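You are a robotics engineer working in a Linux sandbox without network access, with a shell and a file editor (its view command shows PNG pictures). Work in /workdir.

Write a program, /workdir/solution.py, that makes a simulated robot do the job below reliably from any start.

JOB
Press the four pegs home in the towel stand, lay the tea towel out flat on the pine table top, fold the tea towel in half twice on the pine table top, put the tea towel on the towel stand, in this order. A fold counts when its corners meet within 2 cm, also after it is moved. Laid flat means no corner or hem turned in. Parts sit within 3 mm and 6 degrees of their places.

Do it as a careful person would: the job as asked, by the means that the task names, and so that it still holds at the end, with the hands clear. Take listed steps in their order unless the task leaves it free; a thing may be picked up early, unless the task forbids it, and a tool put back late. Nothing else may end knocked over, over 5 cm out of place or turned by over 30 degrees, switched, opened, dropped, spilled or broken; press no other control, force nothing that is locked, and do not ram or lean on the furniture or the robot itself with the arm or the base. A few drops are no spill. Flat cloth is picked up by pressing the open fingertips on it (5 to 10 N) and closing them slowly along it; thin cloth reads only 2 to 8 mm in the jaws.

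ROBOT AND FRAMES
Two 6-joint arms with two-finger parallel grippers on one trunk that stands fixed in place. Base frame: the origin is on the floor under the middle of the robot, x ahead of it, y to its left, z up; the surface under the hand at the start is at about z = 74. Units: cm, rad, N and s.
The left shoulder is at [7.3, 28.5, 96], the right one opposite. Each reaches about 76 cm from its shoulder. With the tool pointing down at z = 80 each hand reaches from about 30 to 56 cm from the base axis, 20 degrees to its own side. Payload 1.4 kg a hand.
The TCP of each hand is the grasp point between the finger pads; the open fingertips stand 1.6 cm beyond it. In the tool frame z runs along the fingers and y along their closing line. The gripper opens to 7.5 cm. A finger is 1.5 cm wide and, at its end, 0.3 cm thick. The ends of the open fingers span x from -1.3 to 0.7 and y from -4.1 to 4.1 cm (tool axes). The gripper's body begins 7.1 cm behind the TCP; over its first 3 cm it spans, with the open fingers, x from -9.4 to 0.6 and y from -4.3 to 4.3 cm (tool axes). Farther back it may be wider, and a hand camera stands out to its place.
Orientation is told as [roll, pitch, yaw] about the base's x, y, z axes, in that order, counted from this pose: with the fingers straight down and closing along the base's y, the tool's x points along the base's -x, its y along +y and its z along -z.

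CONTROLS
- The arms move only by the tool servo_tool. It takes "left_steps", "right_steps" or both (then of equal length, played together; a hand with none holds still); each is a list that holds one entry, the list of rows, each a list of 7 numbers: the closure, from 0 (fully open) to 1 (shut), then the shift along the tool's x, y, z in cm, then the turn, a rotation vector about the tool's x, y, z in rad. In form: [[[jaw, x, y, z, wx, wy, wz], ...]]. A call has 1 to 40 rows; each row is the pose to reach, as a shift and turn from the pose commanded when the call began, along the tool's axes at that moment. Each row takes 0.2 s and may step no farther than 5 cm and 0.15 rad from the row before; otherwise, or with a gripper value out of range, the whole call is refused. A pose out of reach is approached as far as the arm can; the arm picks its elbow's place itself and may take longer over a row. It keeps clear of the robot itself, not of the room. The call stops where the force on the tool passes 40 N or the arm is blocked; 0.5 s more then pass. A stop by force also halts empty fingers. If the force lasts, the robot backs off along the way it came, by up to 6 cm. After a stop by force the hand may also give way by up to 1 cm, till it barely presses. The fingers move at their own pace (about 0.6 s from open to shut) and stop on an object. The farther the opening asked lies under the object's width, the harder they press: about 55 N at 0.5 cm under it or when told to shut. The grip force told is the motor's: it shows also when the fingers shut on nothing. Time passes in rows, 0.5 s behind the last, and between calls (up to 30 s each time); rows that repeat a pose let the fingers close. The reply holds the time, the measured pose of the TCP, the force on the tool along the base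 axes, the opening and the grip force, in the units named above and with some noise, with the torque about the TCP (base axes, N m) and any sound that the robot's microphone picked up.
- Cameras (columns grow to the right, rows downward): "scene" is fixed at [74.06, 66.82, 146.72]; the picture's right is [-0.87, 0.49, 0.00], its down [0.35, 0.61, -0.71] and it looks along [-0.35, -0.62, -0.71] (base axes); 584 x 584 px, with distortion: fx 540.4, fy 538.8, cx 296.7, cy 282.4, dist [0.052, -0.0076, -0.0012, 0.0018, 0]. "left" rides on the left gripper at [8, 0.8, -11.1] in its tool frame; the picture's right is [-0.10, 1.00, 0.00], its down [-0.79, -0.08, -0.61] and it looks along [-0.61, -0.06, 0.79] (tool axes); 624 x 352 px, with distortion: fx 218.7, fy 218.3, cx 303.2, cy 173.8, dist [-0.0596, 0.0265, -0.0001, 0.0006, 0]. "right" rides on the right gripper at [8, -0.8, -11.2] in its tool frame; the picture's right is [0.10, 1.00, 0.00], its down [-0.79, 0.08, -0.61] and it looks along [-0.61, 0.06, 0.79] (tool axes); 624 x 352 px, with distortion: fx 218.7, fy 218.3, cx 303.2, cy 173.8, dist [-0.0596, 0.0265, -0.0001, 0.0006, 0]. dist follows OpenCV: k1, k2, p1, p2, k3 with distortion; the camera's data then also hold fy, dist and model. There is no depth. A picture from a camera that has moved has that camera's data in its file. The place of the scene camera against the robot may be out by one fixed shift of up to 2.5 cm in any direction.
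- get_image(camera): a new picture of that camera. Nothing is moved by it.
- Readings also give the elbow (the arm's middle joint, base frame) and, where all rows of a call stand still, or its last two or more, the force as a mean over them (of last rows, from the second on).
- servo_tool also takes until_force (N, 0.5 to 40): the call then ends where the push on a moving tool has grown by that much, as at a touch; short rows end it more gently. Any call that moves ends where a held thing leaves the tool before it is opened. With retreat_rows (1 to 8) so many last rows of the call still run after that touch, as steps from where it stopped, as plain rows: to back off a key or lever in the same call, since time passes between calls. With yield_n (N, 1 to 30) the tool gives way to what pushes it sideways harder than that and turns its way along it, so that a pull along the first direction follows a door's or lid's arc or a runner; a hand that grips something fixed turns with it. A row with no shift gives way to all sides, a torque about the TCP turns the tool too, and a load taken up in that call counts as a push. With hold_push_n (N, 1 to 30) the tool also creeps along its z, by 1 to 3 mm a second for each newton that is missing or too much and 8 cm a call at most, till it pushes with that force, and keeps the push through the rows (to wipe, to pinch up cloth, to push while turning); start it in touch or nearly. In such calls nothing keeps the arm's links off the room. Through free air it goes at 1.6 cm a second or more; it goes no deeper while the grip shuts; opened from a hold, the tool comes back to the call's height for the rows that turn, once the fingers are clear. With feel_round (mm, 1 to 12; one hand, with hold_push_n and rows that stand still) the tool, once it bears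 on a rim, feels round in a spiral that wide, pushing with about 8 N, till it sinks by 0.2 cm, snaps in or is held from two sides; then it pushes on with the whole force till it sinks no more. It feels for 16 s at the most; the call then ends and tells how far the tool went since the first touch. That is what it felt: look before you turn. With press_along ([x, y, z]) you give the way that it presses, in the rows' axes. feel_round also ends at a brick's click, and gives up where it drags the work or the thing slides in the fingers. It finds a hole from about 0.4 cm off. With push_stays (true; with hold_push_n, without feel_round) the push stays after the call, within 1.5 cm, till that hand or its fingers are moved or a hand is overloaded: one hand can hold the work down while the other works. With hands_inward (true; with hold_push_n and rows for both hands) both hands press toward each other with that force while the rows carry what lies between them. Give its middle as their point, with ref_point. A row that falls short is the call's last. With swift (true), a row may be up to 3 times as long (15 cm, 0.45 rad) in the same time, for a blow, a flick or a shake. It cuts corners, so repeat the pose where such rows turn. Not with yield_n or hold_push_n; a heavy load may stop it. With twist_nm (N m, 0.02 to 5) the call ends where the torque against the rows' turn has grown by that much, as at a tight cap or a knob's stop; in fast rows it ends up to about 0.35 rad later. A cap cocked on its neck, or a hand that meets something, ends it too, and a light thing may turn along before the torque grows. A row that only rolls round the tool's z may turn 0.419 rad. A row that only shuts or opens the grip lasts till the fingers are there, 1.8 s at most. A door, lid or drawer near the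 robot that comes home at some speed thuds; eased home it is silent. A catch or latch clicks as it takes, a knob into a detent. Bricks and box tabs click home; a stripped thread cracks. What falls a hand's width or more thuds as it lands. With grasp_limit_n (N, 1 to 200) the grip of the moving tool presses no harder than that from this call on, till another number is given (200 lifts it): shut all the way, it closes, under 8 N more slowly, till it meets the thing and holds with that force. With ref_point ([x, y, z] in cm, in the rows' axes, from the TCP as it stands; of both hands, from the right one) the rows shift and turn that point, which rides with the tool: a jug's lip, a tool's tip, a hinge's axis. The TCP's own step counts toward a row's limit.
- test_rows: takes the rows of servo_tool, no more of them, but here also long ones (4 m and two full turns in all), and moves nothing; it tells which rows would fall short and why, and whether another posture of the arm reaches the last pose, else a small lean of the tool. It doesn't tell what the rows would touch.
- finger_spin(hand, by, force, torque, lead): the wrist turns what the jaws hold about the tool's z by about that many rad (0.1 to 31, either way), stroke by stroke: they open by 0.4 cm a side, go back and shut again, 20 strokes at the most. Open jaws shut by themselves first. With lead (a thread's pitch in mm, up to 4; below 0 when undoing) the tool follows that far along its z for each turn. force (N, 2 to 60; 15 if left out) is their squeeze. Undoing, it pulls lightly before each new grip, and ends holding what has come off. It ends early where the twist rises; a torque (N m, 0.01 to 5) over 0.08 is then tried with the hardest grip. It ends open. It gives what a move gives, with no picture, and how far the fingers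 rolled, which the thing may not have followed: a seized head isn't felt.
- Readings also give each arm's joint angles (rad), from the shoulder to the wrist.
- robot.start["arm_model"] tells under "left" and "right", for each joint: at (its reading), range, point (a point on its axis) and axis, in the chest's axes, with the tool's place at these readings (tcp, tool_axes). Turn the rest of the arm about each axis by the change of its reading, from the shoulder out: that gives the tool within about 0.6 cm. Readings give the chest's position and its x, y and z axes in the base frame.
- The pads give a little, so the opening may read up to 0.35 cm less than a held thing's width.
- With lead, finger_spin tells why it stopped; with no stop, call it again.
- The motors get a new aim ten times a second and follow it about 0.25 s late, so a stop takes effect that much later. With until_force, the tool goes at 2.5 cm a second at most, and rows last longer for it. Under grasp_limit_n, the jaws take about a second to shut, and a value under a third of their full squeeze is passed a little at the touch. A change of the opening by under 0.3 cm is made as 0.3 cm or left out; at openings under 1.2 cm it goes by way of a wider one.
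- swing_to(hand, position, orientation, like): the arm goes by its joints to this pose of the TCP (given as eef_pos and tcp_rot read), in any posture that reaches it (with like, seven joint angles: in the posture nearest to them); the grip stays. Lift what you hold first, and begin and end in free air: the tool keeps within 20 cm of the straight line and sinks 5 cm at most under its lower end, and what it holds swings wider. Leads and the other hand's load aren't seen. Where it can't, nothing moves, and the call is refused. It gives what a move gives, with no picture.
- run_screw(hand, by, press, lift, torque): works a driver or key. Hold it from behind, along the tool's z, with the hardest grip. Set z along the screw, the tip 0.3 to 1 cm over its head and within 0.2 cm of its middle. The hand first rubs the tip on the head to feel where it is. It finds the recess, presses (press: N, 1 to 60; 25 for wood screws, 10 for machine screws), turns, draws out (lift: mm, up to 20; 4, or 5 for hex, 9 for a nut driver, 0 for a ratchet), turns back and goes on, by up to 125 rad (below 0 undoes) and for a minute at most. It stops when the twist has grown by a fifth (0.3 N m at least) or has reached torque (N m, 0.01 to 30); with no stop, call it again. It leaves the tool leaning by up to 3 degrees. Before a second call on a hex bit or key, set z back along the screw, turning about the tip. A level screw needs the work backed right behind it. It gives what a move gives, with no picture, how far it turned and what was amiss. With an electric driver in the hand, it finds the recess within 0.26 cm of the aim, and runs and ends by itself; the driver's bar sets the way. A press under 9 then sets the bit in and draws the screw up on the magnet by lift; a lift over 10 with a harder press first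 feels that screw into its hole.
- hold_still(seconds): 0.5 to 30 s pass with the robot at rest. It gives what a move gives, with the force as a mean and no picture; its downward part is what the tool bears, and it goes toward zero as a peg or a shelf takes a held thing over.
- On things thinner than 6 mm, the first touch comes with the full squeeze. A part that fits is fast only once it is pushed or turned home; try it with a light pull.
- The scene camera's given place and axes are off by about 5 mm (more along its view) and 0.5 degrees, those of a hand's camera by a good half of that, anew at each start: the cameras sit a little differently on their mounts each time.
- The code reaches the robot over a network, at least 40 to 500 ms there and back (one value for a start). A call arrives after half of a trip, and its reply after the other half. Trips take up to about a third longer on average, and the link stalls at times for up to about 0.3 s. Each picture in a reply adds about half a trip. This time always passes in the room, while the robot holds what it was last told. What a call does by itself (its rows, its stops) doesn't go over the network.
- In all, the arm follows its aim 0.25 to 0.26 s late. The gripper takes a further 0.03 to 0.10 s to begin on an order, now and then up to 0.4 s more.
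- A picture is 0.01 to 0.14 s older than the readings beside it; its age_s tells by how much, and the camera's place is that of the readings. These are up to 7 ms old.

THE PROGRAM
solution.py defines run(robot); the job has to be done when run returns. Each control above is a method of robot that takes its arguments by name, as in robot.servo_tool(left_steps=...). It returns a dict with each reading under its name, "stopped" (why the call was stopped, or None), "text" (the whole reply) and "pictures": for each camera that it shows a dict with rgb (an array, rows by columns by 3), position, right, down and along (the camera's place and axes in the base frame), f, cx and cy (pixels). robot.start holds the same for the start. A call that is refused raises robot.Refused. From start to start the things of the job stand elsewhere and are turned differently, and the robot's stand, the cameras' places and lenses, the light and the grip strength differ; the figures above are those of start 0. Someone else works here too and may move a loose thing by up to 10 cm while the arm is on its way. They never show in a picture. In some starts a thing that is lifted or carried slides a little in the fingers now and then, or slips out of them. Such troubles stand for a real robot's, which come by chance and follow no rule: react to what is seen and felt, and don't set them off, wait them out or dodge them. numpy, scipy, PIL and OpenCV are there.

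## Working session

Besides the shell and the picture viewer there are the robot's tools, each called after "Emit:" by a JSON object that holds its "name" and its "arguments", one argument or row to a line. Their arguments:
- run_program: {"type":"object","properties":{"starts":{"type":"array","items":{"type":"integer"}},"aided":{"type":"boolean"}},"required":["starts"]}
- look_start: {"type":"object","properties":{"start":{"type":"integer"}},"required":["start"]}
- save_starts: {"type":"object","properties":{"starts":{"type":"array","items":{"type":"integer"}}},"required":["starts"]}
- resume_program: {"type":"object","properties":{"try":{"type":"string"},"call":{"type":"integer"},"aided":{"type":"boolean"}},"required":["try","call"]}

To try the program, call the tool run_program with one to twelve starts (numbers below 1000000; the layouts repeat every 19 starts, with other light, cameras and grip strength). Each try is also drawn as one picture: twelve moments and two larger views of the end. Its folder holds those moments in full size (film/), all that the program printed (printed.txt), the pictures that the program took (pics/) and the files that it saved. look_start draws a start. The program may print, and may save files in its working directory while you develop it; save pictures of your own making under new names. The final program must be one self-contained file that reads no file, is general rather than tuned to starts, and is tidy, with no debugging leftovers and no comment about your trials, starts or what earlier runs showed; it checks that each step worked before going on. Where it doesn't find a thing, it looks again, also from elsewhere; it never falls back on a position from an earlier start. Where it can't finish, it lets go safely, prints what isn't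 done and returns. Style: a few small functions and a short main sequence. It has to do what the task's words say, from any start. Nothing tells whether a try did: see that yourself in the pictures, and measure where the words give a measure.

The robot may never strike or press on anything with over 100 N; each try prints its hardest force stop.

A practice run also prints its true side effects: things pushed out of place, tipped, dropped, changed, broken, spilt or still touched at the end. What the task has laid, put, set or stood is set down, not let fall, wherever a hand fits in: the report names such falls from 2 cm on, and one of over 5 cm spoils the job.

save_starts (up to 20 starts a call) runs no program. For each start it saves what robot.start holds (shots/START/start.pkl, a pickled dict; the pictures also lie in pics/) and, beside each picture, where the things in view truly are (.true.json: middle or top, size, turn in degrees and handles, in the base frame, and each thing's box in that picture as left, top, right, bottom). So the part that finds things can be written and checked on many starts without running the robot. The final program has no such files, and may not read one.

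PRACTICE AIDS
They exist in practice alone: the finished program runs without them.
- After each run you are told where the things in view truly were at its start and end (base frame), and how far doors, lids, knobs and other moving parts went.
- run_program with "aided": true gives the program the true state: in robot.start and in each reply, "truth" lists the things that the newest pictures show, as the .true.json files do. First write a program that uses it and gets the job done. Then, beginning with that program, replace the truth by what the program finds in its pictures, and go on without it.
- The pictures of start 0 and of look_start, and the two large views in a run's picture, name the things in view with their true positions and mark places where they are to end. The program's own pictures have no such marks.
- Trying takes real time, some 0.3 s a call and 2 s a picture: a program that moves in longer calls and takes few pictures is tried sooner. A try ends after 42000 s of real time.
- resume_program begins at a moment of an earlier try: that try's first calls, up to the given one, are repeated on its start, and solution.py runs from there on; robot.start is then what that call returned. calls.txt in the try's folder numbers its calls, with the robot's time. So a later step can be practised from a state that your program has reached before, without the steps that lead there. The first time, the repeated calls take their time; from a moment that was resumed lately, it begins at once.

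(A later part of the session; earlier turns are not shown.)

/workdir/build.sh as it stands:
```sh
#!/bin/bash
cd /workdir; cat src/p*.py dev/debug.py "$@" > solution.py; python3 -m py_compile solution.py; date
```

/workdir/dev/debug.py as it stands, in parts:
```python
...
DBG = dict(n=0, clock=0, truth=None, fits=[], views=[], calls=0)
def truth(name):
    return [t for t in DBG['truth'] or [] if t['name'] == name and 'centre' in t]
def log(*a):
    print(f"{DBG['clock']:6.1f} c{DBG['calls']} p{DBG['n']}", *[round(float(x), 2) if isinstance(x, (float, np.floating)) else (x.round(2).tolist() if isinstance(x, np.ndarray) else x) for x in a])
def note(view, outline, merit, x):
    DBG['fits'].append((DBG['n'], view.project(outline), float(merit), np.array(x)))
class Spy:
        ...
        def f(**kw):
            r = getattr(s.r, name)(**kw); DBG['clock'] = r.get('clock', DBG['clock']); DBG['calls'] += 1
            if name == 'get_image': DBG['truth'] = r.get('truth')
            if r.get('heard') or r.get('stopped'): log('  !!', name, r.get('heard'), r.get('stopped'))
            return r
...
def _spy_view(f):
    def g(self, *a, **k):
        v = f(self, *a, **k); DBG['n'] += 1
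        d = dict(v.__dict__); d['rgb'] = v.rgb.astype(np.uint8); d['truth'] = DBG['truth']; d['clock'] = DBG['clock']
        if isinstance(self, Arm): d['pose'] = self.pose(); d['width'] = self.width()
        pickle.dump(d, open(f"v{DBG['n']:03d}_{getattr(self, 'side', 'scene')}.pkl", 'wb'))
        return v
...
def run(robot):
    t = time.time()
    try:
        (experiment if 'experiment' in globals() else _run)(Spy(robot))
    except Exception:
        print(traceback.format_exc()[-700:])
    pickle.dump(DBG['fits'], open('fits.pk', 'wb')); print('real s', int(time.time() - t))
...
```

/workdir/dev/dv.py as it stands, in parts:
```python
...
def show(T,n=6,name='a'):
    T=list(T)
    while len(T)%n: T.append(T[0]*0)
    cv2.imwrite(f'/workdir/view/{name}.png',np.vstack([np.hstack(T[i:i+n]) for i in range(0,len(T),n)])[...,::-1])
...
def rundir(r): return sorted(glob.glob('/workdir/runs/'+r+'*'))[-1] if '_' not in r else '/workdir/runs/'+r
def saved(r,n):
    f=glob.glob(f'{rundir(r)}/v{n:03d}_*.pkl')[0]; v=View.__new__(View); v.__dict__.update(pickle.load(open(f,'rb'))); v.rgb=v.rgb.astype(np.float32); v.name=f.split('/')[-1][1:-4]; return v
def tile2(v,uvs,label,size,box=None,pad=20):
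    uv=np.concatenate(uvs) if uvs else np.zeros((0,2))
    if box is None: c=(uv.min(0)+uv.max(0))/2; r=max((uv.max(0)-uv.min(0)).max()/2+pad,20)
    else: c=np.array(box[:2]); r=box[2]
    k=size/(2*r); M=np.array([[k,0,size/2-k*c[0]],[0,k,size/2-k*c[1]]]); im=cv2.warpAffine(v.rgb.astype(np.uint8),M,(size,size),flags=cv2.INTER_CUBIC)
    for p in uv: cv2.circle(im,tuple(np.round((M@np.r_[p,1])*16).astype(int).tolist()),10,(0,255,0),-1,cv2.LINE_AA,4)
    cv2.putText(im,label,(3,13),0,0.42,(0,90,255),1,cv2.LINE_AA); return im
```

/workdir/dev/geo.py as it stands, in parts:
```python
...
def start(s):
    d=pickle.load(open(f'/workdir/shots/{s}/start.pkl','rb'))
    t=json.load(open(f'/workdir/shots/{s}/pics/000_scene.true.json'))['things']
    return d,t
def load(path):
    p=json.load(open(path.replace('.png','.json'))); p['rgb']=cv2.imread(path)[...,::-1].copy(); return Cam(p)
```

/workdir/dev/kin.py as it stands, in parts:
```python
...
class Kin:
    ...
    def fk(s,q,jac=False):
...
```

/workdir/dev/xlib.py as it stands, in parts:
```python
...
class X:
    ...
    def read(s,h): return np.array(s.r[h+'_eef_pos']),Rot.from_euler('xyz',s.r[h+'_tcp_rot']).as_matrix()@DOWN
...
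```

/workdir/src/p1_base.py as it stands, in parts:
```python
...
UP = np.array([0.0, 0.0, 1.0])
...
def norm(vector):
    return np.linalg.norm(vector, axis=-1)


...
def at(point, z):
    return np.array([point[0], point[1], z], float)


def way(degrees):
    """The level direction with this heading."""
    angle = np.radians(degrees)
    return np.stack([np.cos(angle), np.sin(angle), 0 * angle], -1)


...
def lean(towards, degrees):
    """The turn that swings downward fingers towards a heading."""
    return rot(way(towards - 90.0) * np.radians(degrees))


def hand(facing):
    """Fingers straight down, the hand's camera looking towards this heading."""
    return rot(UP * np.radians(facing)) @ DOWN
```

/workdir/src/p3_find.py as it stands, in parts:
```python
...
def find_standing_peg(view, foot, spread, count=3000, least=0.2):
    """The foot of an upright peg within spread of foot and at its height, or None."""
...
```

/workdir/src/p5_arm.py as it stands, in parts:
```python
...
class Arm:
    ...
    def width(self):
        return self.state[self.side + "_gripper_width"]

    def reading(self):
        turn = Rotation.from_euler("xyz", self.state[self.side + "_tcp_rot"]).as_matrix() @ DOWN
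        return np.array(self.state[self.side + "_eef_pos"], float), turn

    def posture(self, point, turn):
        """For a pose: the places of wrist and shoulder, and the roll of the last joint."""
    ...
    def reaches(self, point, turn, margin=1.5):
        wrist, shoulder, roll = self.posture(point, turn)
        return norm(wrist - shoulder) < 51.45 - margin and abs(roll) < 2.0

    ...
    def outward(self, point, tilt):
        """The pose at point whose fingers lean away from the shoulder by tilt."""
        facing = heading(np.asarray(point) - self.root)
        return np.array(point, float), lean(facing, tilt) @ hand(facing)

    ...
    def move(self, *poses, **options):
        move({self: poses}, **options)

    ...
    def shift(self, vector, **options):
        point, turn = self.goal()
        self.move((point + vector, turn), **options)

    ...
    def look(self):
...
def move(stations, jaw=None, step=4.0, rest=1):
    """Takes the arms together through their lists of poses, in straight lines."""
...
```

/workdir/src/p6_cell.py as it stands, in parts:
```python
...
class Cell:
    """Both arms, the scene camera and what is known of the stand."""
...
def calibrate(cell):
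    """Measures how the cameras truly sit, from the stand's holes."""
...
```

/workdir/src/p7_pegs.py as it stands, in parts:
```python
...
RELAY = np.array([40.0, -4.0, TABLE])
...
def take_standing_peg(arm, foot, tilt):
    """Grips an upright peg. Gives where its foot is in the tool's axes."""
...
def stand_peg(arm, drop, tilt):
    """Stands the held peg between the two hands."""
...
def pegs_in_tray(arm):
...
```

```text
  92.8 c56 p20 press 32 [-0.82, 0.13, -1.93]
  98.1 c59 p21 peck [-0.52, -0.1, 0.0] read [0.65, 0.29, -0.19] 1.63 [true [64.0, 44.7, 78.7] tilt 2 inhand [-0.2, -0.3, 0.3] tohole [-0.35, -0.13]]
 102.0 c61 p22 peck None read [0.22, 0.25, -0.41] 1.63 [true [63.6, 44.7, 78.4] tilt 2 inhand [-0.2, -0.2, 0.4] tohole [0.05, -0.13]]
 104.6 c62 p22 press 14 [-0.13, 0.07, -1.12]
 106.5 c63 p22 press 23 [-0.45, 0.09, -1.63]
 108.3 c64 p22 press 32 [-0.78, -0.11, -2.59]
 116.3 c68 p23 carried 1.63 [true [39.7, -2.5, 80.2] tilt 4 inhand [0.2, 0.9, 0.2] tohole ]
Traceback (most recent call last):
  File "solution.py", line 660, in run
    (experiment if 'experiment' in globals() else _run)(Spy(robot))
    ~~~~~~~~~~~~~~~~~~~~~~~~~~~~~~~~~~~~~~~~~~~~~~~~~~~^^^^^^^^^^^^
  File "solution.py", line 625, in run
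    press_pegs(cell)
    ~~~~~~~~~~^^^^^^
  File "solution.py", line 619, in press_pegs
    insert_peg(cell, foot, square(cell.stand, HOLE_HALF, BOARD)[k])
    ~~~~~~~~~~^^^^^^^^^^^^^^^^^^^^^^^^^^^^^^^^^^^^^^^^^^^^^^^^^^^^^
  File "solution.py", line 607, in insert_peg
    raise Trouble("the peg did not go into its hole")
<run_path>.Trouble: the peg did not go into its hole

real s 148

start 7: the program ran to its end; ended at 206 s after 148 calls; force stops 0; side effects: none; picture: runs/015_start7/film.png
truly, at the start (base frame, cm): towel stand middle [48.9, 41.0, 74.8], turned -74.0 degrees; pine peg middle [37.4, -23.5, 77.4], turned -94.0 degrees; pine peg middle [37.1, -28.7, 77.4], turned -94.0 degrees; pine peg middle [36.8, -33.9, 77.4], turned -94.0 degrees; pine peg middle [36.5, -39.1, 77.4], turned -94.0 degrees; tea towel middle [58.4, -30.1, 75.2], its own corners [[44.1, -16.2, 74.1], [46.0, -40.5, 74.1], [71.2, -42.8, 74.1], [70.9, -19.5, 74.1]], 48% lying open; pine table top top [69.5, 40.0, 74.0], turned -90.0 degrees; towel stand top [48.9, 41.0, 75.7], turned -74.0 degrees; peg tray middle [37.0, -31.3, 74.6], turned -94.0 degrees
truly, at the end (base frame, cm): towel stand middle [48.9, 41.0, 74.8], turned -74.0 degrees; pine peg middle [64.0, 32.6, 77.5], turned -18.0 degrees; pine peg middle [57.3, 56.1, 77.5], turned 12.0 degrees; pine peg middle [40.0, -3.8, 77.0], turned -51.0 degrees; pine peg middle [36.5, -39.1, 77.4], turned -94.0 degrees; tea towel middle [58.4, -30.1, 75.2], its own corners [[44.1, -16.2, 74.1], [46.0, -40.5, 74.1], [71.2, -42.8, 74.1], [70.9, -19.5, 74.1]], 48% lying open; pine table top top [69.5, 40.0, 74.0], turned -90.0 degrees; towel stand top [48.9, 41.0, 75.7], turned -74.0 degrees; peg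 tray middle [37.0, -31.3, 74.6], turned -94.0 degrees

 120.4 c86 p32 peck None read [0.08, -0.26, -0.42] 1.64 [true [57.3, 56.1, 78.4] tilt 0 inhand [-0.1, 0.4, 0.3] tohole [-0.0, 0.05]]
 122.5 c87 p32   !! servo_tool snap None
 122.5 c87 p32 press 14 [-0.13, -0.02, -1.03]
 124.0 c88 p32 home [0.11, -0.13, -1.14]
 127.2 c91 p33 DONE [true [57.3, 56.1, 77.5] tilt 0 inhand [0.7, 0.3, 7.0] tohole [-0.0, 0.05]]
 132.0 c94 p34 tray 2 2
 144.3 c104 p37 carried 1.66 [true [39.6, -3.4, 79.4] tilt 1 inhand [-0.7, 0.6, 0.8] tohole ]
 152.2 c110 p39 stand [49.38, 40.57, 15.9]
 162.1 c118 p42 held [-0.07, -0.13, 3.45] 10 [true [39.5, -3.3, 80.3] tilt 1 inhand [-0.4, -0.3, 0.5] tohole ]
 169.4 c124 p45 peck [-0.3, -0.16, 0.0] read [0.45, 0.12, -0.17] 1.66 [true [40.7, 26.2, 78.7] tilt 1 inhand [-0.3, 0.1, 0.3] tohole [-0.2, -0.35]]
 172.8 c126 p46 peck [-1.51, -1.21, 0.0] read [0.17, -0.09, -0.33] 1.66 [true [40.5, 26.0, 78.6] tilt 1 inhand [-0.4, 0.1, 0.2] tohole [0.0, -0.15]]
 176.2 c128 p47 peck None read [-1.26, -1.4, -0.23] 1.66 [true [39.0, 24.6, 78.7] tilt 0 inhand [-0.4, -0.0, 0.2] tohole [1.5, 1.25]]
 178.1 c129 p47 press 14 [-0.02, 0.01, -0.08]
 179.4 c130 p47 press 23 [-0.17, -0.04, -0.16]
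 180.7 c131 p47 press 32 [-0.57, 0.1, -0.58]
 184.7 c134 p48 peck [-0.75, 0.09, 0.0] read [-0.76, -1.35, -0.24] 1.66 [true [39.6, 24.7, 78.7] tilt 1 inhand [-0.4, 0.0, 0.2] tohole [0.9, 1.15]]
 188.0 c136 p49 peck None read [-1.6, -1.28, -0.28] 1.66 [true [38.7, 24.7, 78.7] tilt 1 inhand [-0.4, -0.1, 0.2] tohole [1.8, 1.15]]
 189.8 c137 p49 press 14 [-0.07, 0.09, -0.05]
 191.1 c138 p49 press 23 [-0.14, 0.14, -0.11]
 192.4 c139 p49 press 32 [-0.62, 0.11, -0.56]
 196.3 c142 p50 peck [-0.72, 0.03, 0.0] read [-0.85, -1.26, -0.27] 1.66 [true [39.4, 24.8, 78.7] tilt 1 inhand [-0.4, 0.0, 0.2] tohole [1.1, 1.05]]
 201.0 c145 p51 carried 1.66 [true [40.0, -3.9, 80.5] tilt 2 inhand [-0.4, -0.3, 0.4] tohole ]
Traceback (most recent call last):
  File "solution.py", line 660, in run
    (experiment if 'experiment' in globals() else _run)(Spy(robot))
    ~~~~~~~~~~~~~~~~~~~~~~~~~~~~~~~~~~~~~~~~~~~~~~~~~~~^^^^^^^^^^^^
  File "solution.py", line 625, in run
    press_pegs(cell)
    ~~~~~~~~~~^^^^^^
  File "solution.py", line 619, in press_pegs
    insert_peg(cell, foot, square(cell.stand, HOLE_HALF, BOARD)[k])
    ~~~~~~~~~~^^^^^^^^^^^^^^^^^^^^^^^^^^^^^^^^^^^^^^^^^^^^^^^^^^^^^
  File "solution.py", line 607, in insert_peg
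    raise Trouble("the peg did not go into its hole")
<run_path>.Trouble: the peg did not go into its hole

real s 230

start 8: the program ran to its end; ended at 47 s after 37 calls; force stops 0; side effects: ts peg0 is still touched; picture: runs/015_start8/film.png
truly, at the start (base frame, cm): towel stand middle [50.2, 30.3, 74.8], turned -72.0 degrees; pine peg middle [37.4, -20.1, 77.4], turned -91.0 degrees; pine peg middle [37.3, -25.3, 77.4], turned -91.0 degrees; pine peg middle [37.3, -30.5, 77.4], turned -91.0 degrees; pine peg middle [37.2, -35.7, 77.4], turned -91.0 degrees; tea towel middle [58.4, -30.1, 75.2], its own corners [[44.1, -16.2, 74.1], [46.0, -40.5, 74.1], [71.2, -42.8, 74.1], [70.9, -19.5, 74.1]], 48% lying open; pine table top top [69.5, 40.0, 74.0], turned -90.0 degrees; towel stand top [50.2, 30.3, 75.7], turned -72.0 degrees; peg tray middle [37.3, -27.9, 74.6], turned -91.0 degrees
truly, at the end (base frame, cm): towel stand middle [50.2, 30.3, 74.8], turned -72.0 degrees; pine peg middle [39.8, -3.8, 80.3], turned -72.0 degrees; pine peg middle [37.3, -25.3, 77.4], turned -91.0 degrees; pine peg middle [37.3, -30.5, 77.4], turned -91.0 degrees; pine peg middle [37.2, -35.7, 77.4], turned -91.0 degrees; tea towel middle [58.4, -30.1, 75.2], its own corners [[44.1, -16.2, 74.1], [46.0, -40.5, 74.1], [71.2, -42.8, 74.1], [70.9, -19.5, 74.1]], 48% lying open; pine table top top [69.5, 40.0, 74.0], turned -90.0 degrees; towel stand top [50.2, 30.3, 75.7], turned -72.0 degrees; peg tray middle [37.3, -27.9, 74.6], turned -91.0 degrees
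  16.9 c11 p5 calibration [50.0, 30.37, 17.7] [[0.04, 0.14, 0.24], [-0.98, 2.9, 1.29], [1.28, -2.0, -1.8]] [-0.7, 0.37, -0.46] 12.22 [4, 3, 3, 4]
  19.8 c13 p6 tray 4 4
  30.8 c23 p9 carried 1.64 [true [39.5, -3.8, 79.6] tilt 1 inhand [-0.3, 0.2, 0.7] tohole ]
  38.0 c29 p11 stand [49.97, 30.5, 17.75]
  47.1 c37 p14 held [1.98, -0.11, 2.67] 32 [true [39.8, -3.8, 80.3] tilt 1 inhand [2.2, 1.1, -1.0] tohole ]
t):
  File "solution.py", line 660, in run
    (experiment if 'experiment' in globals() else _run)(Spy(robot))
    ~~~~~~~~~~~~~~~~~~~~~~~~~~~~~~~~~~~~~~~~~~~~~~~~~~~^^^^^^^^^^^^
  File "solution.py", line 625, in run
    press_pegs(cell)
    ~~~~~~~~~~^^^^^^
  File "solution.py", line 619, in press_pegs
    insert_peg(cell, foot, square(cell.stand, HOLE_HALF, BOARD)[k])
    ~~~~~~~~~~^^^^^^^^^^^^^^^^^^^^^^^^^^^^^^^^^^^^^^^^^^^^^^^^^^^^^
  File "solution.py", line 598, in insert_peg
    above = carrying(arm, drop, hole + 5.5 * UP - 2.5 * out, tilt)
  File "solution.py", line 490, in carrying
    raise Trouble("the peg is not in the fingers")
<run_path>.Trouble: the peg is not in the fingers

real s 61

start 9: the program ran to its end; ended at 114 s after 75 calls; force stops 0; side effects: none; picture: runs/015_start9/film.png
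truly, at the start (base frame, cm): towel stand middle [50.0, 35.6, 74.8], turned -95.0 degrees; pine peg middle [37.8, -24.1, 77.4], turned -89.0 degrees; pine peg middle [37.9, -29.3, 77.4], turned -89.0 degrees; pine peg middle [38.0, -34.5, 77.4], turned -89.0 degrees; pine peg middle [38.1, -39.7, 77.4], turned -89.0 degrees; tea towel middle [58.4, -30.1, 75.2], its own corners [[44.1, -16.2, 74.1], [46.0, -40.5, 74.1], [71.2, -42.8, 74.1], [70.9, -19.5, 74.1]], 48% lying open; pine table top top [69.5, 40.0, 74.0], turned -90.0 degrees; towel stand top [50.0, 35.6, 75.7], turned -95.0 degrees; peg tray middle [37.9, -31.9, 74.6], turned -89.0 degrees
truly, at the end (base frame, cm): towel stand middle [49.9, 35.5, 74.8], turned -95.0 degrees; pine peg middle [40.4, -3.0, 74.9], turned -136.0 degrees; pine peg middle [37.9, -29.3, 77.4], turned -89.0 degrees; pine peg middle [38.0, -34.5, 77.4], turned -89.0 degrees; pine peg middle [38.1, -39.7, 77.4], turned -89.0 degrees; tea towel middle [58.4, -30.1, 75.2], its own corners [[44.1, -16.2, 74.1], [46.0, -40.5, 74.1], [71.2, -42.8, 74.1], [70.9, -19.5, 74.1]], 48% lying open; pine table top top [69.5, 40.0, 74.0], turned -90.0 degrees; towel stand top [49.9, 35.5, 75.7], turned -95.0 degrees; peg tray middle [37.9, -31.9, 74.6], turned -89.0 degrees
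, 36.09, -5.18] [[-0.04, 0.2, -0.31], [-0.4, 2.33, -1.35], [1.2, 2.72, 0.24]] [-0.37, 0.17, -0.1] 12.47 [4, 3, 4, 3]
  20.4 c13 p6 tray 4 4
  31.8 c23 p9 carried 1.63 [true [40.4, -4.7, 79.5] tilt 1 inhand [-0.2, -0.8, 0.9] tohole ]
  39.6 c29 p11 stand [50.34, 36.09, -5.23]
  49.1 c37 p14 held [0.68, 0.02, 3.47] 32 [true [40.4, -4.5, 80.1] tilt 0 inhand [1.2, 1.1, -0.3] tohole ]
  57.5 c43 p17 peck [0.25, -0.34, 0.0] read [0.24, 0.18, -0.43] 1.63 [true [62.8, 47.0, 78.7] tilt 1 inhand [0.4, -0.3, -0.4] tohole [0.47, -0.26]]
  60.7 c45 p18 peck None read [0.41, -0.11, -0.46] 1.63 [true [63.0, 46.8, 78.7] tilt 1 inhand [0.3, -0.2, -0.4] tohole [0.27, -0.06]]
  62.9 c46 p18 press 14 [0.16, 0.18, -0.63]
  64.5 c47 p18 press 23 [0.18, 0.19, -1.55]
  66.1 c48 p18 press 32 [-0.12, 0.2, -2.51]
  71.4 c51 p19 peck None read [0.88, 0.0, -0.97] 1.63 [true [64.0, 47.0, 78.2] tilt 30 inhand [-0.1, -0.3, -0.1] tohole [-0.83, -0.36]]
  73.6 c52 p19 press 14 [-0.11, 0.11, -0.56]
  75.2 c53 p19 press 23 [-0.47, 0.04, -1.12]
  76.8 c54 p19 press 32 [-0.79, 0.03, -2.1]
  82.1 c57 p20 peck [-1.24, -0.46, 0.0] read [1.65, 0.18, -0.65] 1.63 [true [64.7, 47.2, 78.6] tilt 31 inhand [-0.1, -0.3, -0.2] tohole [-1.53, -0.56]]
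  85.6 c59 p21 peck None read [0.38, -0.26, -0.69] 1.63 [true [63.5, 46.8, 78.5] tilt 31 inhand [-0.2, -0.3, -0.1] tohole [-0.33, -0.16]]
  87.8 c60 p21 press 14 [-0.01, 0.17, -0.65]
  89.5 c61 p21 press 23 [-0.22, 0.09, -1.36]
  91.1 c62 p21 press 32 [-0.49, -0.04, -2.32]
  96.3 c65 p22 peck None read [0.68, -0.15, -0.99] 1.63 [true [64.0, 46.9, 78.2] tilt 40 inhand [-0.3, -0.3, -0.0] tohole [-0.83, -0.26]]
  98.5 c66 p22 press 14 [-0.22, 0.08, -0.53]
 100.1 c67 p22 press 23 [-0.46, 0.23, -0.99]
 101.7 c68 p22 press 32 [-0.82, -0.04, -2.07]
 109.5 c72 p23 carried 1.63 [true [39.6, -2.2, 80.5] tilt 40 inhand [0.3, 1.0, -0.1] tohole ]
Traceback (most recent call last):
  File "solution.py", line 660, in run
    (experiment if 'experiment' in globals() else _run)(Spy(robot))
    ~~~~~~~~~~~~~~~~~~~~~~~~~~~~~~~~~~~~~~~~~~~~~~~~~~~^^^^^^^^^^^^
  File "solution.py", line 625, in run
    press_pegs(cell)
    ~~~~~~~~~~^^^^^^
  File "solution.py", line 619, in press_pegs
    insert_peg(cell, foot, square(cell.stand, HOLE_HALF, BOARD)[k])
    ~~~~~~~~~~^^^^^^^^^^^^^^^^^^^^^^^^^^^^^^^^^^^^^^^^^^^^^^^^^^^^^
  File "solution.py", line 607, in insert_peg
    raise Trouble("the peg did not go into its hole")
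<run_path>.Trouble: the peg did not go into its hole

real s 145

start 13: the program ran to its end; ended at 62 s after 48 calls; force stops 1, the hardest at 59 N; side effects: ts board is still touched; ts peg0 is still touched; picture: runs/015_start13/film.png
truly, at the start (base frame, cm): towel stand middle [51.1, 26.8, 74.8], turned -111.0 degrees; pine peg middle [37.1, -19.8, 77.4], turned -92.0 degrees; pine peg middle [36.9, -25.0, 77.4], turned -92.0 degrees; pine peg middle [36.7, -30.2, 77.4], turned -92.0 degrees; pine peg middle [36.5, -35.4, 77.4], turned -92.0 degrees; tea towel middle [58.4, -30.1, 75.2], its own corners [[44.1, -16.2, 74.1], [46.0, -40.5, 74.1], [71.2, -42.8, 74.1], [70.9, -19.5, 74.1]], 48% lying open; pine table top top [69.5, 40.0, 74.0], turned -90.0 degrees; towel stand top [51.1, 26.8, 75.7], turned -111.0 degrees; peg tray middle [36.8, -27.6, 74.6], turned -92.0 degrees
truly, at the end (base frame, cm): towel stand middle [51.1, 26.8, 74.8], turned -111.0 degrees; pine peg middle [67.3, 33.9, 78.2], turned -11.0 degrees; pine peg middle [36.9, -25.0, 77.4], turned -92.0 degrees; pine peg middle [36.7, -30.2, 77.4], turned -92.0 degrees; pine peg middle [36.5, -35.4, 77.4], turned -92.0 degrees; tea towel middle [58.4, -30.1, 75.2], its own corners [[44.1, -16.2, 74.1], [46.0, -40.5, 74.1], [71.2, -42.8, 74.1], [70.9, -19.5, 74.1]], 48% lying open; pine table top top [69.5, 40.0, 74.0], turned -90.0 degrees; towel stand top [51.1, 26.8, 75.7], turned -111.0 degrees; peg tray middle [36.8, -27.6, 74.6], turned -92.0 degrees
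  16.2 c11 p5 calibration [51.34, 26.91, -20.74] [[-0.11, 0.2, 0.98], [-2.02, 1.15, 3.15], [0.31, -1.3, -1.69]] [0.38, 0.17, 0.06] 5.42 [4, 3, 4, 3]
  19.1 c13 p6 tray 4 4
  29.8 c23 p9 carried 1.64 [true [39.5, -4.4, 79.5] tilt 2 inhand [0.0, 0.0, 0.8] tohole ]
  37.0 c29 p11 stand [51.34, 26.95, -20.96]
  45.8 c37 p14 held [1.98, -0.08, 2.75] 36 [true [39.6, -4.2, 80.3] tilt 0 inhand [0.9, 0.7, -0.3] tohole ]
  53.6 c43 p17 peck [-0.18, -0.23, 0.0] read [0.43, 0.18, -0.19] 1.56 [true [66.9, 34.1, 78.7] tilt 0 inhand [1.0, -0.2, -0.4] tohole [0.03, -0.25]]
  56.6 c45 p18 peck None read [0.23, -0.08, -0.21] 1.56 [true [66.7, 33.9, 78.7] tilt 1 inhand [0.9, -0.1, -0.5] tohole [0.23, -0.05]]
  58.7 c46 p18 press 14 [0.21, 0.07, -0.54]
  60.3 c47 p18 press 23 [-0.2, 0.23, -1.12]
  61.7 c48 p18   !! servo_tool None stopped in row 5 (left hand): the force on the tool passed its limit at 59 N (the readings are from after the stop); the commanded pose is now the measured one
ssing(start - 0.5 * UP, turn, force), step=2.5, rest=2)
    ~~~~~~~~^^^^^^^^^^^^^^^^^^^^^^^^^^^^^^^^^^^^^^^^^^^^^^^^^^^^^^^^^^^^^^^
  File "solution.py", line 315, in move
    move({self: poses}, **options)
    ~~~~^^^^^^^^^^^^^^^^^^^^^^^^^^
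  File "solution.py", line 372, in move
    play({arm: path[1:] + path[-1:] * rest for arm, path in paths.items()}, jaw)
    ~~~~^^^^^^^^^^^^^^^^^^^^^^^^^^^^^^^^^^^^^^^^^^^^^^^^^^^^^^^^^^^^^^^^^^^^^^^^
  File "solution.py", line 357, in play
    raise Trouble(reply["stopped"])
<run_path>.Trouble: stopped in row 5 (left hand): the force on the tool passed its limit at 59 N (the readings are from after the stop); the commanded pose is now the measured one

real s 76

start 15: the program ran to its end; ended at 69 s after 48 calls; force stops 0; side effects: ts peg1 is still touched; picture: runs/015_start15/film.png
truly, at the start (base frame, cm): towel stand middle [51.7, 41.1, 74.8], turned -104.0 degrees; pine peg middle [36.8, -19.1, 77.4], turned -89.0 degrees; pine peg middle [36.9, -24.3, 77.4], turned -89.0 degrees; pine peg middle [36.9, -29.5, 77.4], turned -89.0 degrees; pine peg middle [37.0, -34.7, 77.4], turned -89.0 degrees; tea towel middle [58.4, -30.1, 75.2], its own corners [[44.1, -16.2, 74.1], [46.0, -40.5, 74.1], [71.2, -42.8, 74.1], [70.9, -19.5, 74.1]], 48% lying open; pine table top top [69.5, 40.0, 74.0], turned -90.0 degrees; towel stand top [51.7, 41.1, 75.7], turned -104.0 degrees; peg tray middle [36.9, -26.9, 74.6], turned -89.0 degrees
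truly, at the end (base frame, cm): towel stand middle [51.7, 41.1, 74.8], turned -104.0 degrees; pine peg middle [36.8, -19.1, 77.4], turned -89.0 degrees; pine peg middle [65.8, 50.3, 78.7], turned -3.0 degrees; pine peg middle [36.9, -29.5, 77.4], turned -89.0 degrees; pine peg middle [37.0, -34.7, 77.4], turned -89.0 degrees; tea towel middle [58.4, -30.1, 75.2], its own corners [[44.1, -16.2, 74.1], [46.0, -40.5, 74.1], [71.2, -42.8, 74.1], [70.9, -19.5, 74.1]], 48% lying open; pine table top top [69.5, 40.0, 74.0], turned -90.0 degrees; towel stand top [51.7, 41.1, 75.7], turned -104.0 degrees; peg tray middle [36.9, -26.9, 74.6], turned -89.0 degrees
  18.5 c11 p5 calibration [52.75, 40.44, -13.7] [[-0.07, -0.02, 0.32], [0.11, -4.6, 0.16], [-0.82, -4.21, 4.77]] [0.94, -0.44, -0.69] 18.96 [4, 3, 4, 3]
  21.6 c13 p6 tray 3 4
  33.7 c23 p9 carried 1.65 [true [39.4, -3.1, 80.1] tilt 1 inhand [-0.4, 1.1, 0.9] tohole ]
  41.0 c29 p11 stand [52.41, 40.48, -13.72]
  50.5 c37 p14 held [1.66, -0.07, 2.85] 42 [true [39.1, -2.9, 80.3] tilt 2 inhand [0.7, -1.1, -0.3] tohole ]
  59.1 c43 p17 peck [-1.48, -0.74, 0.0] read [0.35, 0.37, 0.24] 1.54 [true [64.4, 50.1, 78.7] tilt 2 inhand [1.2, 0.5, -0.4] tohole [2.15, -0.08]]
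  62.8 c45 p18 peck None read [-1.06, -0.16, 0.26] 1.54 [true [63.1, 49.5, 78.7] tilt 2 inhand [1.1, 0.4, -0.4] tohole ]
  65.0 c46 p18 press 14 [-0.08, 0.12, -0.32]
  66.6 c47 p18 press 23 [0.93, 0.24, -1.19]
  68.7 c48 p18   !! servo_tool None stopped in row 5 (left hand): the arm was blocked; the commanded pose is now the measured one
  File "solution.py", line 566, in press_home
    arm.move(arm.pressing(start - 0.5 * UP, turn, force), step=2.5, rest=2)
    ~~~~~~~~^^^^^^^^^^^^^^^^^^^^^^^^^^^^^^^^^^^^^^^^^^^^^^^^^^^^^^^^^^^^^^^
  File "solution.py", line 315, in move
    move({self: poses}, **options)
    ~~~~^^^^^^^^^^^^^^^^^^^^^^^^^^
  File "solution.py", line 372, in move
    play({arm: path[1:] + path[-1:] * rest for arm, path in paths.items()}, jaw)
    ~~~~^^^^^^^^^^^^^^^^^^^^^^^^^^^^^^^^^^^^^^^^^^^^^^^^^^^^^^^^^^^^^^^^^^^^^^^^
  File "solution.py", line 357, in play
    raise Trouble(reply["stopped"])
<run_path>.Trouble: stopped in row 5 (left hand): the arm was blocked; the commanded pose is now the measured one

real s 80
```

```bash
cd /workdir
python3 - <<'EOF'
s=open('/workdir/dev/debug.py').read()
s=s.replace('''for x in a])
def note''','''for x in a], file=LOG, flush=True)
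def note''').replace("def truth(name):","LOG = open('log.txt', 'w')\ndef truth(name):")
s=s.replace("print(traceback.format_exc()[-700:])","log(traceback.format_exc()); print(traceback.format_exc().splitlines()[-1][:150])")
s=s.replace("d['width'] = self.width()","d['width'] = self.width(); d['q'] = self.state[self.side + '_joint angles']; d['read'] = self.reading()")
open('/workdir/dev/debug.py','w').write(s)
EOF
cat > dev/e1.py <<'EOF'
def tour(arm, data, n=26):
    rng = np.random.default_rng(1); s = 1 if arm.side == 'left' else -1; P = []
    while len(P) < n:
        h = s * rng.uniform(-65, 20); p = at(arm.root + rng.uniform(28, 64) * way(h), rng.choice([86, 86, 95, 110]))
        t = rng.choice([0, 0, 20, 40, 65]); R = lean(h + rng.choice([0, 0, -40, 40]), t) @ hand(h + rng.choice([0, 0, -80, 80]))
        w, sh, _ = arm.posture(p, R)
        if arm.reaches(p, R) and norm(w - sh) > 24 and p[0] > 28 and (t < 60 or p[2] > 90): P.append((h, p, R))
    for h, p, R in sorted(P, key=lambda x: x[0]):
        arm.move((p, R), rest=2)
        g = arm.robot.get_image(camera=arm.side)
        T = truth('pine peg')
        if T: data.append(dict(side=arm.side, q=arm.state[arm.side + '_joint angles'], read=arm.reading(), cmd=arm.command, w=arm.width(), peg=min(T, key=lambda t: norm(t['centre'] - p))))
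        pickle.dump((arm.robot.start['arm_model'], {k: v for k, v in arm.robot.start.items() if k not in ('pictures', 'text')}, data), open('tour.pk', 'wb'))
def experiment(robot):
    cell = Cell(robot); data = []; L, R = cell.left, cell.right
    calibrate(cell)
    L.move(L.outward([22, 52, 103], 10))
    drop = take_standing_peg(R, max(pegs_in_tray(R), key=lambda f: f[1]), 5)
    R.shift(12 * UP); tour(R, data)
    R.move(R.outward(RELAY + 14 * UP, 5)); stand_peg(R, drop, 5)
    foot = find_standing_peg(R.look(), RELAY, 2.5)
    R.move(R.outward([22, -52, 103], 10))
    take_standing_peg(L, foot, 10); L.shift(12 * UP); tour(L, data)
EOF
./build.sh dev/e1.py; cat dev/kin.py
```

```text
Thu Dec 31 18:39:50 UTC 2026
import numpy as np
from scipy.spatial.transform import Rotation as Rot
DOWN = np.diag([-1.0, 1.0, -1.0])
def rot(v): return Rot.from_rotvec(np.asarray(v,float)).as_matrix()
class Kin:
    def __init__(s, model, chest):
        s.at=np.array(model['at']); s.rng=np.array(model['range']); s.pt=np.array(model['point'])+chest
        s.ax=np.array(model['axis']); s.tcp=np.array(model['tcp'])+chest
        s.R0=Rot.from_matrix(np.array(model['tool_axes']).T).as_matrix()
        s.J=[0,1,3,4,5,6]
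    def fk(s,q,jac=False):
        R=np.eye(3); t=np.zeros(3); A=[];P=[]
        for j in s.J:
            a=s.ax[j]/np.linalg.norm(s.ax[j])
            A.append(R@a); P.append(R@s.pt[j]+t)
            Q=rot(a*(q[j]-s.at[j]))
            t=t+R@(s.pt[j]-Q@s.pt[j]); R=R@Q
        p=R@s.tcp+t; R=R@s.R0
        if jac:
            A=np.array(A);P=np.array(P)
            return p,R,np.vstack([np.cross(A,p-P).T,A.T])
        return p,R
    def ik(s,p,R,q=None):
        q=np.array(s.at if q is None else q,float)
        for i in range(60):
            p0,R0,J=s.fk(q,True)
            e=np.r_[p-p0,20*Rot.from_matrix(R@R0.T).as_rotvec()]
            if np.linalg.norm(e)<0.02: break
            J=J*np.r_[1,1,1,20,20,20][:,None]
            d=J.T@np.linalg.solve(J@J.T+1.0*np.eye(6),e)
            d*=min(1,0.4/np.abs(d).max())
            q[s.J]+=d; q=np.clip(q,s.rng[:,0],s.rng[:,1])
        return q,np.linalg.norm(e)
def aim(head,tilt,spin=0):
    "tool leaning forward by tilt along heading, spun about its z"
    return rot([0,0,head])@rot([0,-tilt,0])@DOWN@rot([0,0,spin])
```

Emit:
{"name": "run_program", "arguments": {
  "starts": [1,5,15,8],
  "aided": true
}}

```text
start 1: the program ran to its end; ended at 257 s after 140 calls; force stops 0; side effects: ts peg0 is still touched; picture: runs/016_start1/film.png
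truly, at the start (base frame, cm): towel stand middle [51.6, 34.0, 74.8], turned -111.0 degrees; pine peg middle [37.6, -23.8, 77.4], turned -94.0 degrees; pine peg middle [37.2, -29.0, 77.4], turned -94.0 degrees; pine peg middle [36.9, -34.2, 77.4], turned -94.0 degrees; pine peg middle [36.5, -39.4, 77.4], turned -94.0 degrees; tea towel middle [58.4, -30.1, 75.2], its own corners [[44.1, -16.2, 74.1], [46.0, -40.5, 74.1], [71.2, -42.8, 74.1], [70.9, -19.5, 74.1]], 48% lying open; pine table top top [69.5, 40.0, 74.0], turned -90.0 degrees; towel stand top [51.6, 34.0, 75.7], turned -111.0 degrees; peg tray middle [37.1, -31.6, 74.6], turned -94.0 degrees
truly, at the end (base frame, cm): towel stand middle [51.6, 34.0, 74.8], turned -111.0 degrees; pine peg middle [40.2, 41.4, 85.2], turned 3.0 degrees; pine peg middle [37.2, -29.0, 77.4], turned -94.0 degrees; pine peg middle [36.9, -34.2, 77.4], turned -94.0 degrees; pine peg middle [36.6, -39.4, 77.4], turned -94.0 degrees; tea towel middle [58.4, -30.1, 75.2], its own corners [[44.1, -16.2, 74.1], [46.0, -40.5, 74.1], [71.2, -42.8, 74.1], [70.9, -19.5, 74.1]], 48% lying open; pine table top top [69.5, 40.0, 74.0], turned -90.0 degrees; towel stand top [51.6, 34.0, 75.7], turned -111.0 degrees; peg tray middle [37.1, -31.6, 74.6], turned -94.0 degrees
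real s 310

start 5: the program ran to its end; ended at 239 s after 140 calls; force stops 0; side effects: ts peg0 is still touched; picture: runs/016_start5/film.png
truly, at the start (base frame, cm): towel stand middle [49.5, 34.2, 74.8], turned -69.0 degrees; pine peg middle [38.3, -23.5, 77.4], turned -93.0 degrees; pine peg middle [38.0, -28.7, 77.4], turned -93.0 degrees; pine peg middle [37.7, -33.9, 77.4], turned -93.0 degrees; pine peg middle [37.4, -39.1, 77.4], turned -93.0 degrees; tea towel middle [58.4, -30.1, 75.2], its own corners [[44.1, -16.2, 74.1], [46.0, -40.5, 74.1], [71.2, -42.8, 74.1], [70.9, -19.5, 74.1]], 48% lying open; pine table top top [69.5, 40.0, 74.0], turned -90.0 degrees; towel stand top [49.5, 34.2, 75.7], turned -69.0 degrees; peg tray middle [37.8, -31.3, 74.6], turned -93.0 degrees
truly, at the end (base frame, cm): towel stand middle [49.5, 34.2, 74.8], turned -69.0 degrees; pine peg middle [40.4, 41.4, 85.9], turned 3.0 degrees; pine peg middle [38.0, -28.7, 77.4], turned -93.0 degrees; pine peg middle [37.7, -33.9, 77.4], turned -93.0 degrees; pine peg middle [37.4, -39.1, 77.4], turned -93.0 degrees; tea towel middle [58.4, -30.1, 75.2], its own corners [[44.1, -16.2, 74.1], [46.0, -40.5, 74.1], [71.2, -42.8, 74.1], [70.9, -19.5, 74.1]], 48% lying open; pine table top top [69.5, 40.0, 74.0], turned -90.0 degrees; towel stand top [49.5, 34.2, 75.7], turned -69.0 degrees; peg tray middle [37.9, -31.3, 74.6], turned -93.0 degrees
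real s 290

start 15: the program ran to its end; ended at 235 s after 140 calls; force stops 0; side effects: ts peg1 is still touched; picture: runs/016_start15/film.png
truly, at the start (base frame, cm): towel stand middle [51.7, 41.1, 74.8], turned -104.0 degrees; pine peg middle [36.8, -19.1, 77.4], turned -89.0 degrees; pine peg middle [36.9, -24.3, 77.4], turned -89.0 degrees; pine peg middle [36.9, -29.5, 77.4], turned -89.0 degrees; pine peg middle [37.0, -34.7, 77.4], turned -89.0 degrees; tea towel middle [58.4, -30.1, 75.2], its own corners [[44.1, -16.2, 74.1], [46.0, -40.5, 74.1], [71.2, -42.8, 74.1], [70.9, -19.5, 74.1]], 48% lying open; pine table top top [69.5, 40.0, 74.0], turned -90.0 degrees; towel stand top [51.7, 41.1, 75.7], turned -104.0 degrees; peg tray middle [36.9, -26.9, 74.6], turned -89.0 degrees
truly, at the end (base frame, cm): towel stand middle [51.7, 41.1, 74.8], turned -104.0 degrees; pine peg middle [36.8, -19.1, 77.4], turned -89.0 degrees; pine peg middle [43.9, 42.3, 85.3], turned 4.0 degrees; pine peg middle [36.9, -29.5, 77.4], turned -89.0 degrees; pine peg middle [37.0, -34.7, 77.4], turned -89.0 degrees; tea towel middle [58.4, -30.1, 75.2], its own corners [[44.1, -16.2, 74.1], [46.0, -40.5, 74.1], [71.2, -42.8, 74.1], [70.9, -19.5, 74.1]], 48% lying open; pine table top top [69.5, 40.0, 74.0], turned -90.0 degrees; towel stand top [51.7, 41.1, 75.7], turned -104.0 degrees; peg tray middle [36.9, -26.9, 74.6], turned -89.0 degrees
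real s 295

start 8: the program ran to its end; ended at 226 s after 140 calls; force stops 0; side effects: ts peg0 is still touched; picture: runs/016_start8/film.png
truly, at the start (base frame, cm): towel stand middle [50.2, 30.3, 74.8], turned -72.0 degrees; pine peg middle [37.4, -20.1, 77.4], turned -91.0 degrees; pine peg middle [37.3, -25.3, 77.4], turned -91.0 degrees; pine peg middle [37.3, -30.5, 77.4], turned -91.0 degrees; pine peg middle [37.2, -35.7, 77.4], turned -91.0 degrees; tea towel middle [58.4, -30.1, 75.2], its own corners [[44.1, -16.2, 74.1], [46.0, -40.5, 74.1], [71.2, -42.8, 74.1], [70.9, -19.5, 74.1]], 48% lying open; pine table top top [69.5, 40.0, 74.0], turned -90.0 degrees; towel stand top [50.2, 30.3, 75.7], turned -72.0 degrees; peg tray middle [37.3, -27.9, 74.6], turned -91.0 degrees
truly, at the end (base frame, cm): towel stand middle [50.2, 30.3, 74.8], turned -72.0 degrees; pine peg middle [40.7, 42.1, 85.5], turned 4.0 degrees; pine peg middle [37.3, -25.3, 77.4], turned -91.0 degrees; pine peg middle [37.3, -30.5, 77.4], turned -91.0 degrees; pine peg middle [37.2, -35.7, 77.4], turned -91.0 degrees; tea towel middle [58.4, -30.1, 75.2], its own corners [[44.1, -16.2, 74.1], [46.0, -40.5, 74.1], [71.2, -42.8, 74.1], [70.9, -19.5, 74.1]], 48% lying open; pine table top top [69.5, 40.0, 74.0], turned -90.0 degrees; towel stand top [50.2, 30.3, 75.7], turned -72.0 degrees; peg tray middle [37.3, -27.9, 74.6], turned -91.0 degrees
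real s 285
```

```bash
cd /workdir && cat > dev/t12.py <<'EOF'
import sys,pickle,numpy as np
sys.path.insert(0,'/workdir/dev')
from kin import *
from scipy.optimize import least_squares
np.set_printoptions(precision=2,suppress=True,linewidth=200)
for s in (1,5,15,8):
    model,start,data=pickle.load(open(f'/workdir/runs/016_start{s}/tour.pk','rb'))
    if s==1: print(data[3]['peg']); print({k:np.array(v) for k,v in model['left'].items()})
    print([l for l in open(f'/workdir/runs/016_start{s}/log.txt') if 'calib' in l][-1].strip())
    for side in ('left','right'):
        D=[d for d in data if d['side']==side]; K=Kin(model[side],np.array([0,0,96.]))
        def res(x,use):
            out=[]
            for d in D:
                q=np.array(d['q']); p0,R0=K.fk(q); dq=np.zeros(7); dq[[0,1,3,4,5,6]]=np.radians(x[:6])
                p1,R1=K.fk(q+dq); p,R=d['read']
                out.append(p+p1-p0+(R1@R0.T@R)@x[6:9]+use*x[9:12]-d['peg']['centre'])
            return np.r_[np.ravel(out),x[:6]*0.01,x[9:12]*0.01]
        o=[]
        for use in (0,1):
            r=least_squares(res,np.zeros(12),args=(use,)); e=r.fun[:3*len(D)].reshape(-1,3)
            print(' ',s,side,len(D),'dq',r.x[:6],'inhand',r.x[6:9],'c',r.x[9:],'rms',e.std(0))
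        x=r.x; dq=np.zeros(7); dq[[0,1,3,4,5,6]]=np.radians(x[:6]); q=np.array(start[side+'_joint angles'])
        print('     err at start pose',K.fk(q+dq)[0]-K.fk(q)[0]+x[9:], start[side+'_eef_pos'], 'w',D[0]['w'],D[-1]['w'])
EOF
python3 dev/t12.py
```

```text
{'name': 'pine peg', 'centre': [60.4, -37.9, 86.1], 'size': [1.8, 1.8, 6.0], 'yaw': -110.0, 'tilt': 35, 'foot_top_z': [83.0, 89.2]}
{'at': array([0.8 , 0.36, 0.  , 1.38, 1.38, 1.58, 0.8 ]), 'range': array([[-2.58,  3.02],
       [-1.54,  2.06],
       [ 0.  ,  0.  ],
       [ 0.03,  3.05],
       [-1.54,  1.54],
       [ 0.03,  3.11],
       [-2.06,  2.06]]), 'point': array([[ 6.  , 30.  , -4.09],
       [ 7.39, 28.56,  0.  ],
       [ 7.39, 28.56,  0.  ],
       [13.82, 21.94, 24.74],
       [31.34,  3.89, 26.58],
       [34.24,  0.91, 19.29],
       [31.57,  3.69, 15.65]]), 'axis': array([[ 0.  ,  0.  , -1.  ],
       [ 0.72,  0.7 ,  0.  ],
       [ 0.  ,  0.  ,  0.  ],
       [ 0.72,  0.7 ,  0.  ],
       [ 0.72,  0.7 ,  0.  ],
       [ 0.7 , -0.72,  0.03],
       [-0.02,  0.02,  1.  ]]), 'slides': array([False, False, False, False, False, False, False]), 'tcp': array([27.48,  3.48,  2.46]), 'tool_axes': array([[-1.  ,  0.  , -0.02],
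       [ 0.  ,  1.  , -0.02],
       [ 0.02, -0.02, -1.  ]])}
19.0 c11 p5 calibration [51.85, 34.62, -20.67] [[-0.39, -0.27, -0.05], [-0.24, 5.01, 1.61], [2.15, -0.57, 0.1]] [1.72, 0.15, -0.83] 17.27 [4, 3, 3, 3]
  1 left 26 dq [-0.11  2.53 -3.27  4.22  0.36 -2.02] inhand [0.48 0.1  0.84] c [0. 0. 0.] rms [0.34 0.6  0.55]
  1 left 26 dq [-0.03  0.    0.31  5.11  1.14 -0.7 ] inhand [0.18 0.27 0.22] c [ 2.16 -0.62 -0.38] rms [0.07 0.11 0.09]
     err at start pose [ 0.83  1.3  -0.23] [27.47, 3.47, 98.45] w 1.64 1.64
  1 right 26 dq [ 0.55 -0.35  0.75 -0.84  1.7   1.17] inhand [-0.3   0.04  0.6 ] c [0. 0. 0.] rms [0.09 0.11 0.14]
  1 right 26 dq [ 0.38 -0.1   0.55 -1.01  1.84  0.96] inhand [-0.3   0.03  0.63] c [-0.21  0.16  0.08] rms [0.08 0.11 0.11]
     err at start pose [ 0.12 -0.02 -0.2 ] [28.06, -18.18, 100.67] w 1.64 1.64
18.1 c11 p5 calibration [49.6, 34.89, 20.74] [[-0.29, 0.03, 0.03], [-0.79, 4.46, -3.44], [0.9, 3.31, 1.64]] [-0.16, -0.57, -0.64] 15.55 [4, 3, 3, 4]
  5 left 26 dq [-0.5   2.38 -2.84  3.81  0.18  1.02] inhand [ 0.43 -0.15  0.25] c [0. 0. 0.] rms [0.23 0.57 0.48]
  5 left 26 dq [0.01 0.17 0.03 4.94 0.24 0.35] inhand [ 0.14 -0.1  -0.3 ] c [ 1.96 -0.03 -0.45] rms [0.07 0.1  0.13]
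     err at start pose [ 0.61  1.52 -0.27] [27.62, 1.6, 95.99] w 1.64 1.62
  5 right 26 dq [-0.24  1.37 -1.44  2.08  0.14 -0.83] inhand [-0.1   0.11  0.56] c [0. 0. 0.] rms [0.13 0.3  0.24]
  5 right 26 dq [-0.04  0.13 -0.39  3.   -0.01  0.55] inhand [-0.12  0.08  0.38] c [ 0.97 -0.08 -0.38] rms [0.06 0.09 0.08]
     err at start pose [-0.11 -0.07 -0.05] [35.51, -29.33, 95.93] w 1.64 1.64
17.9 c11 p5 calibration [52.76, 40.44, -13.7] [[-0.06, -0.02, 0.33], [0.09, -4.63, 0.2], [-0.81, -4.23, 4.74]] [0.94, -0.45, -0.67] 18.34 [4, 3, 4, 3]
  15 left 26 dq [ 0.53 -1.67  2.64 -3.04  0.51 -0.69] inhand [-0.49  0.03  0.24] c [0. 0. 0.] rms [0.22 0.41 0.5 ]
  15 left 26 dq [ 0.39 -0.01 -0.15 -3.73  0.76  0.13] inhand [-0.25  0.01  0.72] c [-1.68  0.19  0.09] rms [0.06 0.1  0.08]
     err at start pose [-0.51 -0.94 -0.07] [26.43, 6.49, 95.96] w 1.65 1.65
  15 right 26 dq [-0.25 -1.91  2.82 -3.36 -0.6  -5.53] inhand [-0.69  0.78  0.24] c [0. 0. 0.] rms [0.28 0.48 0.72]
  15 right 26 dq [-0.3   0.14  0.01 -4.52 -0.46 -1.54] inhand [-0.58  0.42  0.53] c [-1.9  -0.23  0.12] rms [0.19 0.15 0.43]
     err at start pose [-0.07  0.15 -0.25] [33.08, -20.84, 95.96] w 1.65 1.65
16.0 c11 p5 calibration [49.96, 30.36, 17.72] [[0.03, 0.16, 0.26], [-1.02, 3.07, 1.42], [1.27, -2.19, -1.79]] [-0.71, 0.39, -0.5] 11.63 [4, 3, 3, 4]
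  8 left 26 dq [ 0.09  1.66 -1.99  2.54  0.5   1.07] inhand [-0.15  0.18  0.33] c [0. 0. 0.] rms [0.18 0.34 0.31]
  8 left 26 dq [ 0.27  0.29 -0.22  3.2   0.72  0.42] inhand [-0.31  0.18 -0.01] c [ 1.17 -0.18 -0.28] rms [0.07 0.09 0.12]
     err at start pose [ 0.35  0.75 -0.21] [27.41, 2.0, 96.02] w 1.65 1.64
  8 right 26 dq [ 0.45 -0.47  0.7  -1.04  0.78  0.3 ] inhand [-0.05 -0.05  0.3 ] c [0. 0. 0.] rms [0.12 0.23 0.27]
  8 right 26 dq [ 0.13  0.44 -0.42 -1.52  1.08 -0.21] inhand [-0.05 -0.07  0.41] c [-0.83  0.24  0.1 ] rms [0.08 0.11 0.11]
     err at start pose [ 0.03  0.08 -0.03] [29.59, -26.08, 100.34] w 1.64 1.63
```

```bash
cd /workdir
cat > dev/t13.py <<'EOF'
exec(open('/workdir/dev/dv.py').read())
T=[]
for r,ns in (('015_start0',[22,23,24]),('015_start6',[17,18,19,21]),('015_start2',[31,32,33]),('015_start7',[45,46]),('015_start9',[17,18]),('015_start5',[17,19,21]),('015_start13',[17])):
    F=pickle.load(open(rundir(r)+'/fits.pk','rb'))
    for n in ns:
        v=saved(r,n); f=[x for x in F if x[0]==n]; c=f[0][1].mean(0)
        T.append(tile2(v,[f[0][1]]+([f[1][1][::2]] if f[1][2]>0.2 else []),'%s %d %.2f %.2f'%(r[9:],n,f[0][2],f[1][2]),200,(c[0],c[1],27)))
show(T,6)
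EOF
python3 dev/t13.py
```

```text
(no output)
```

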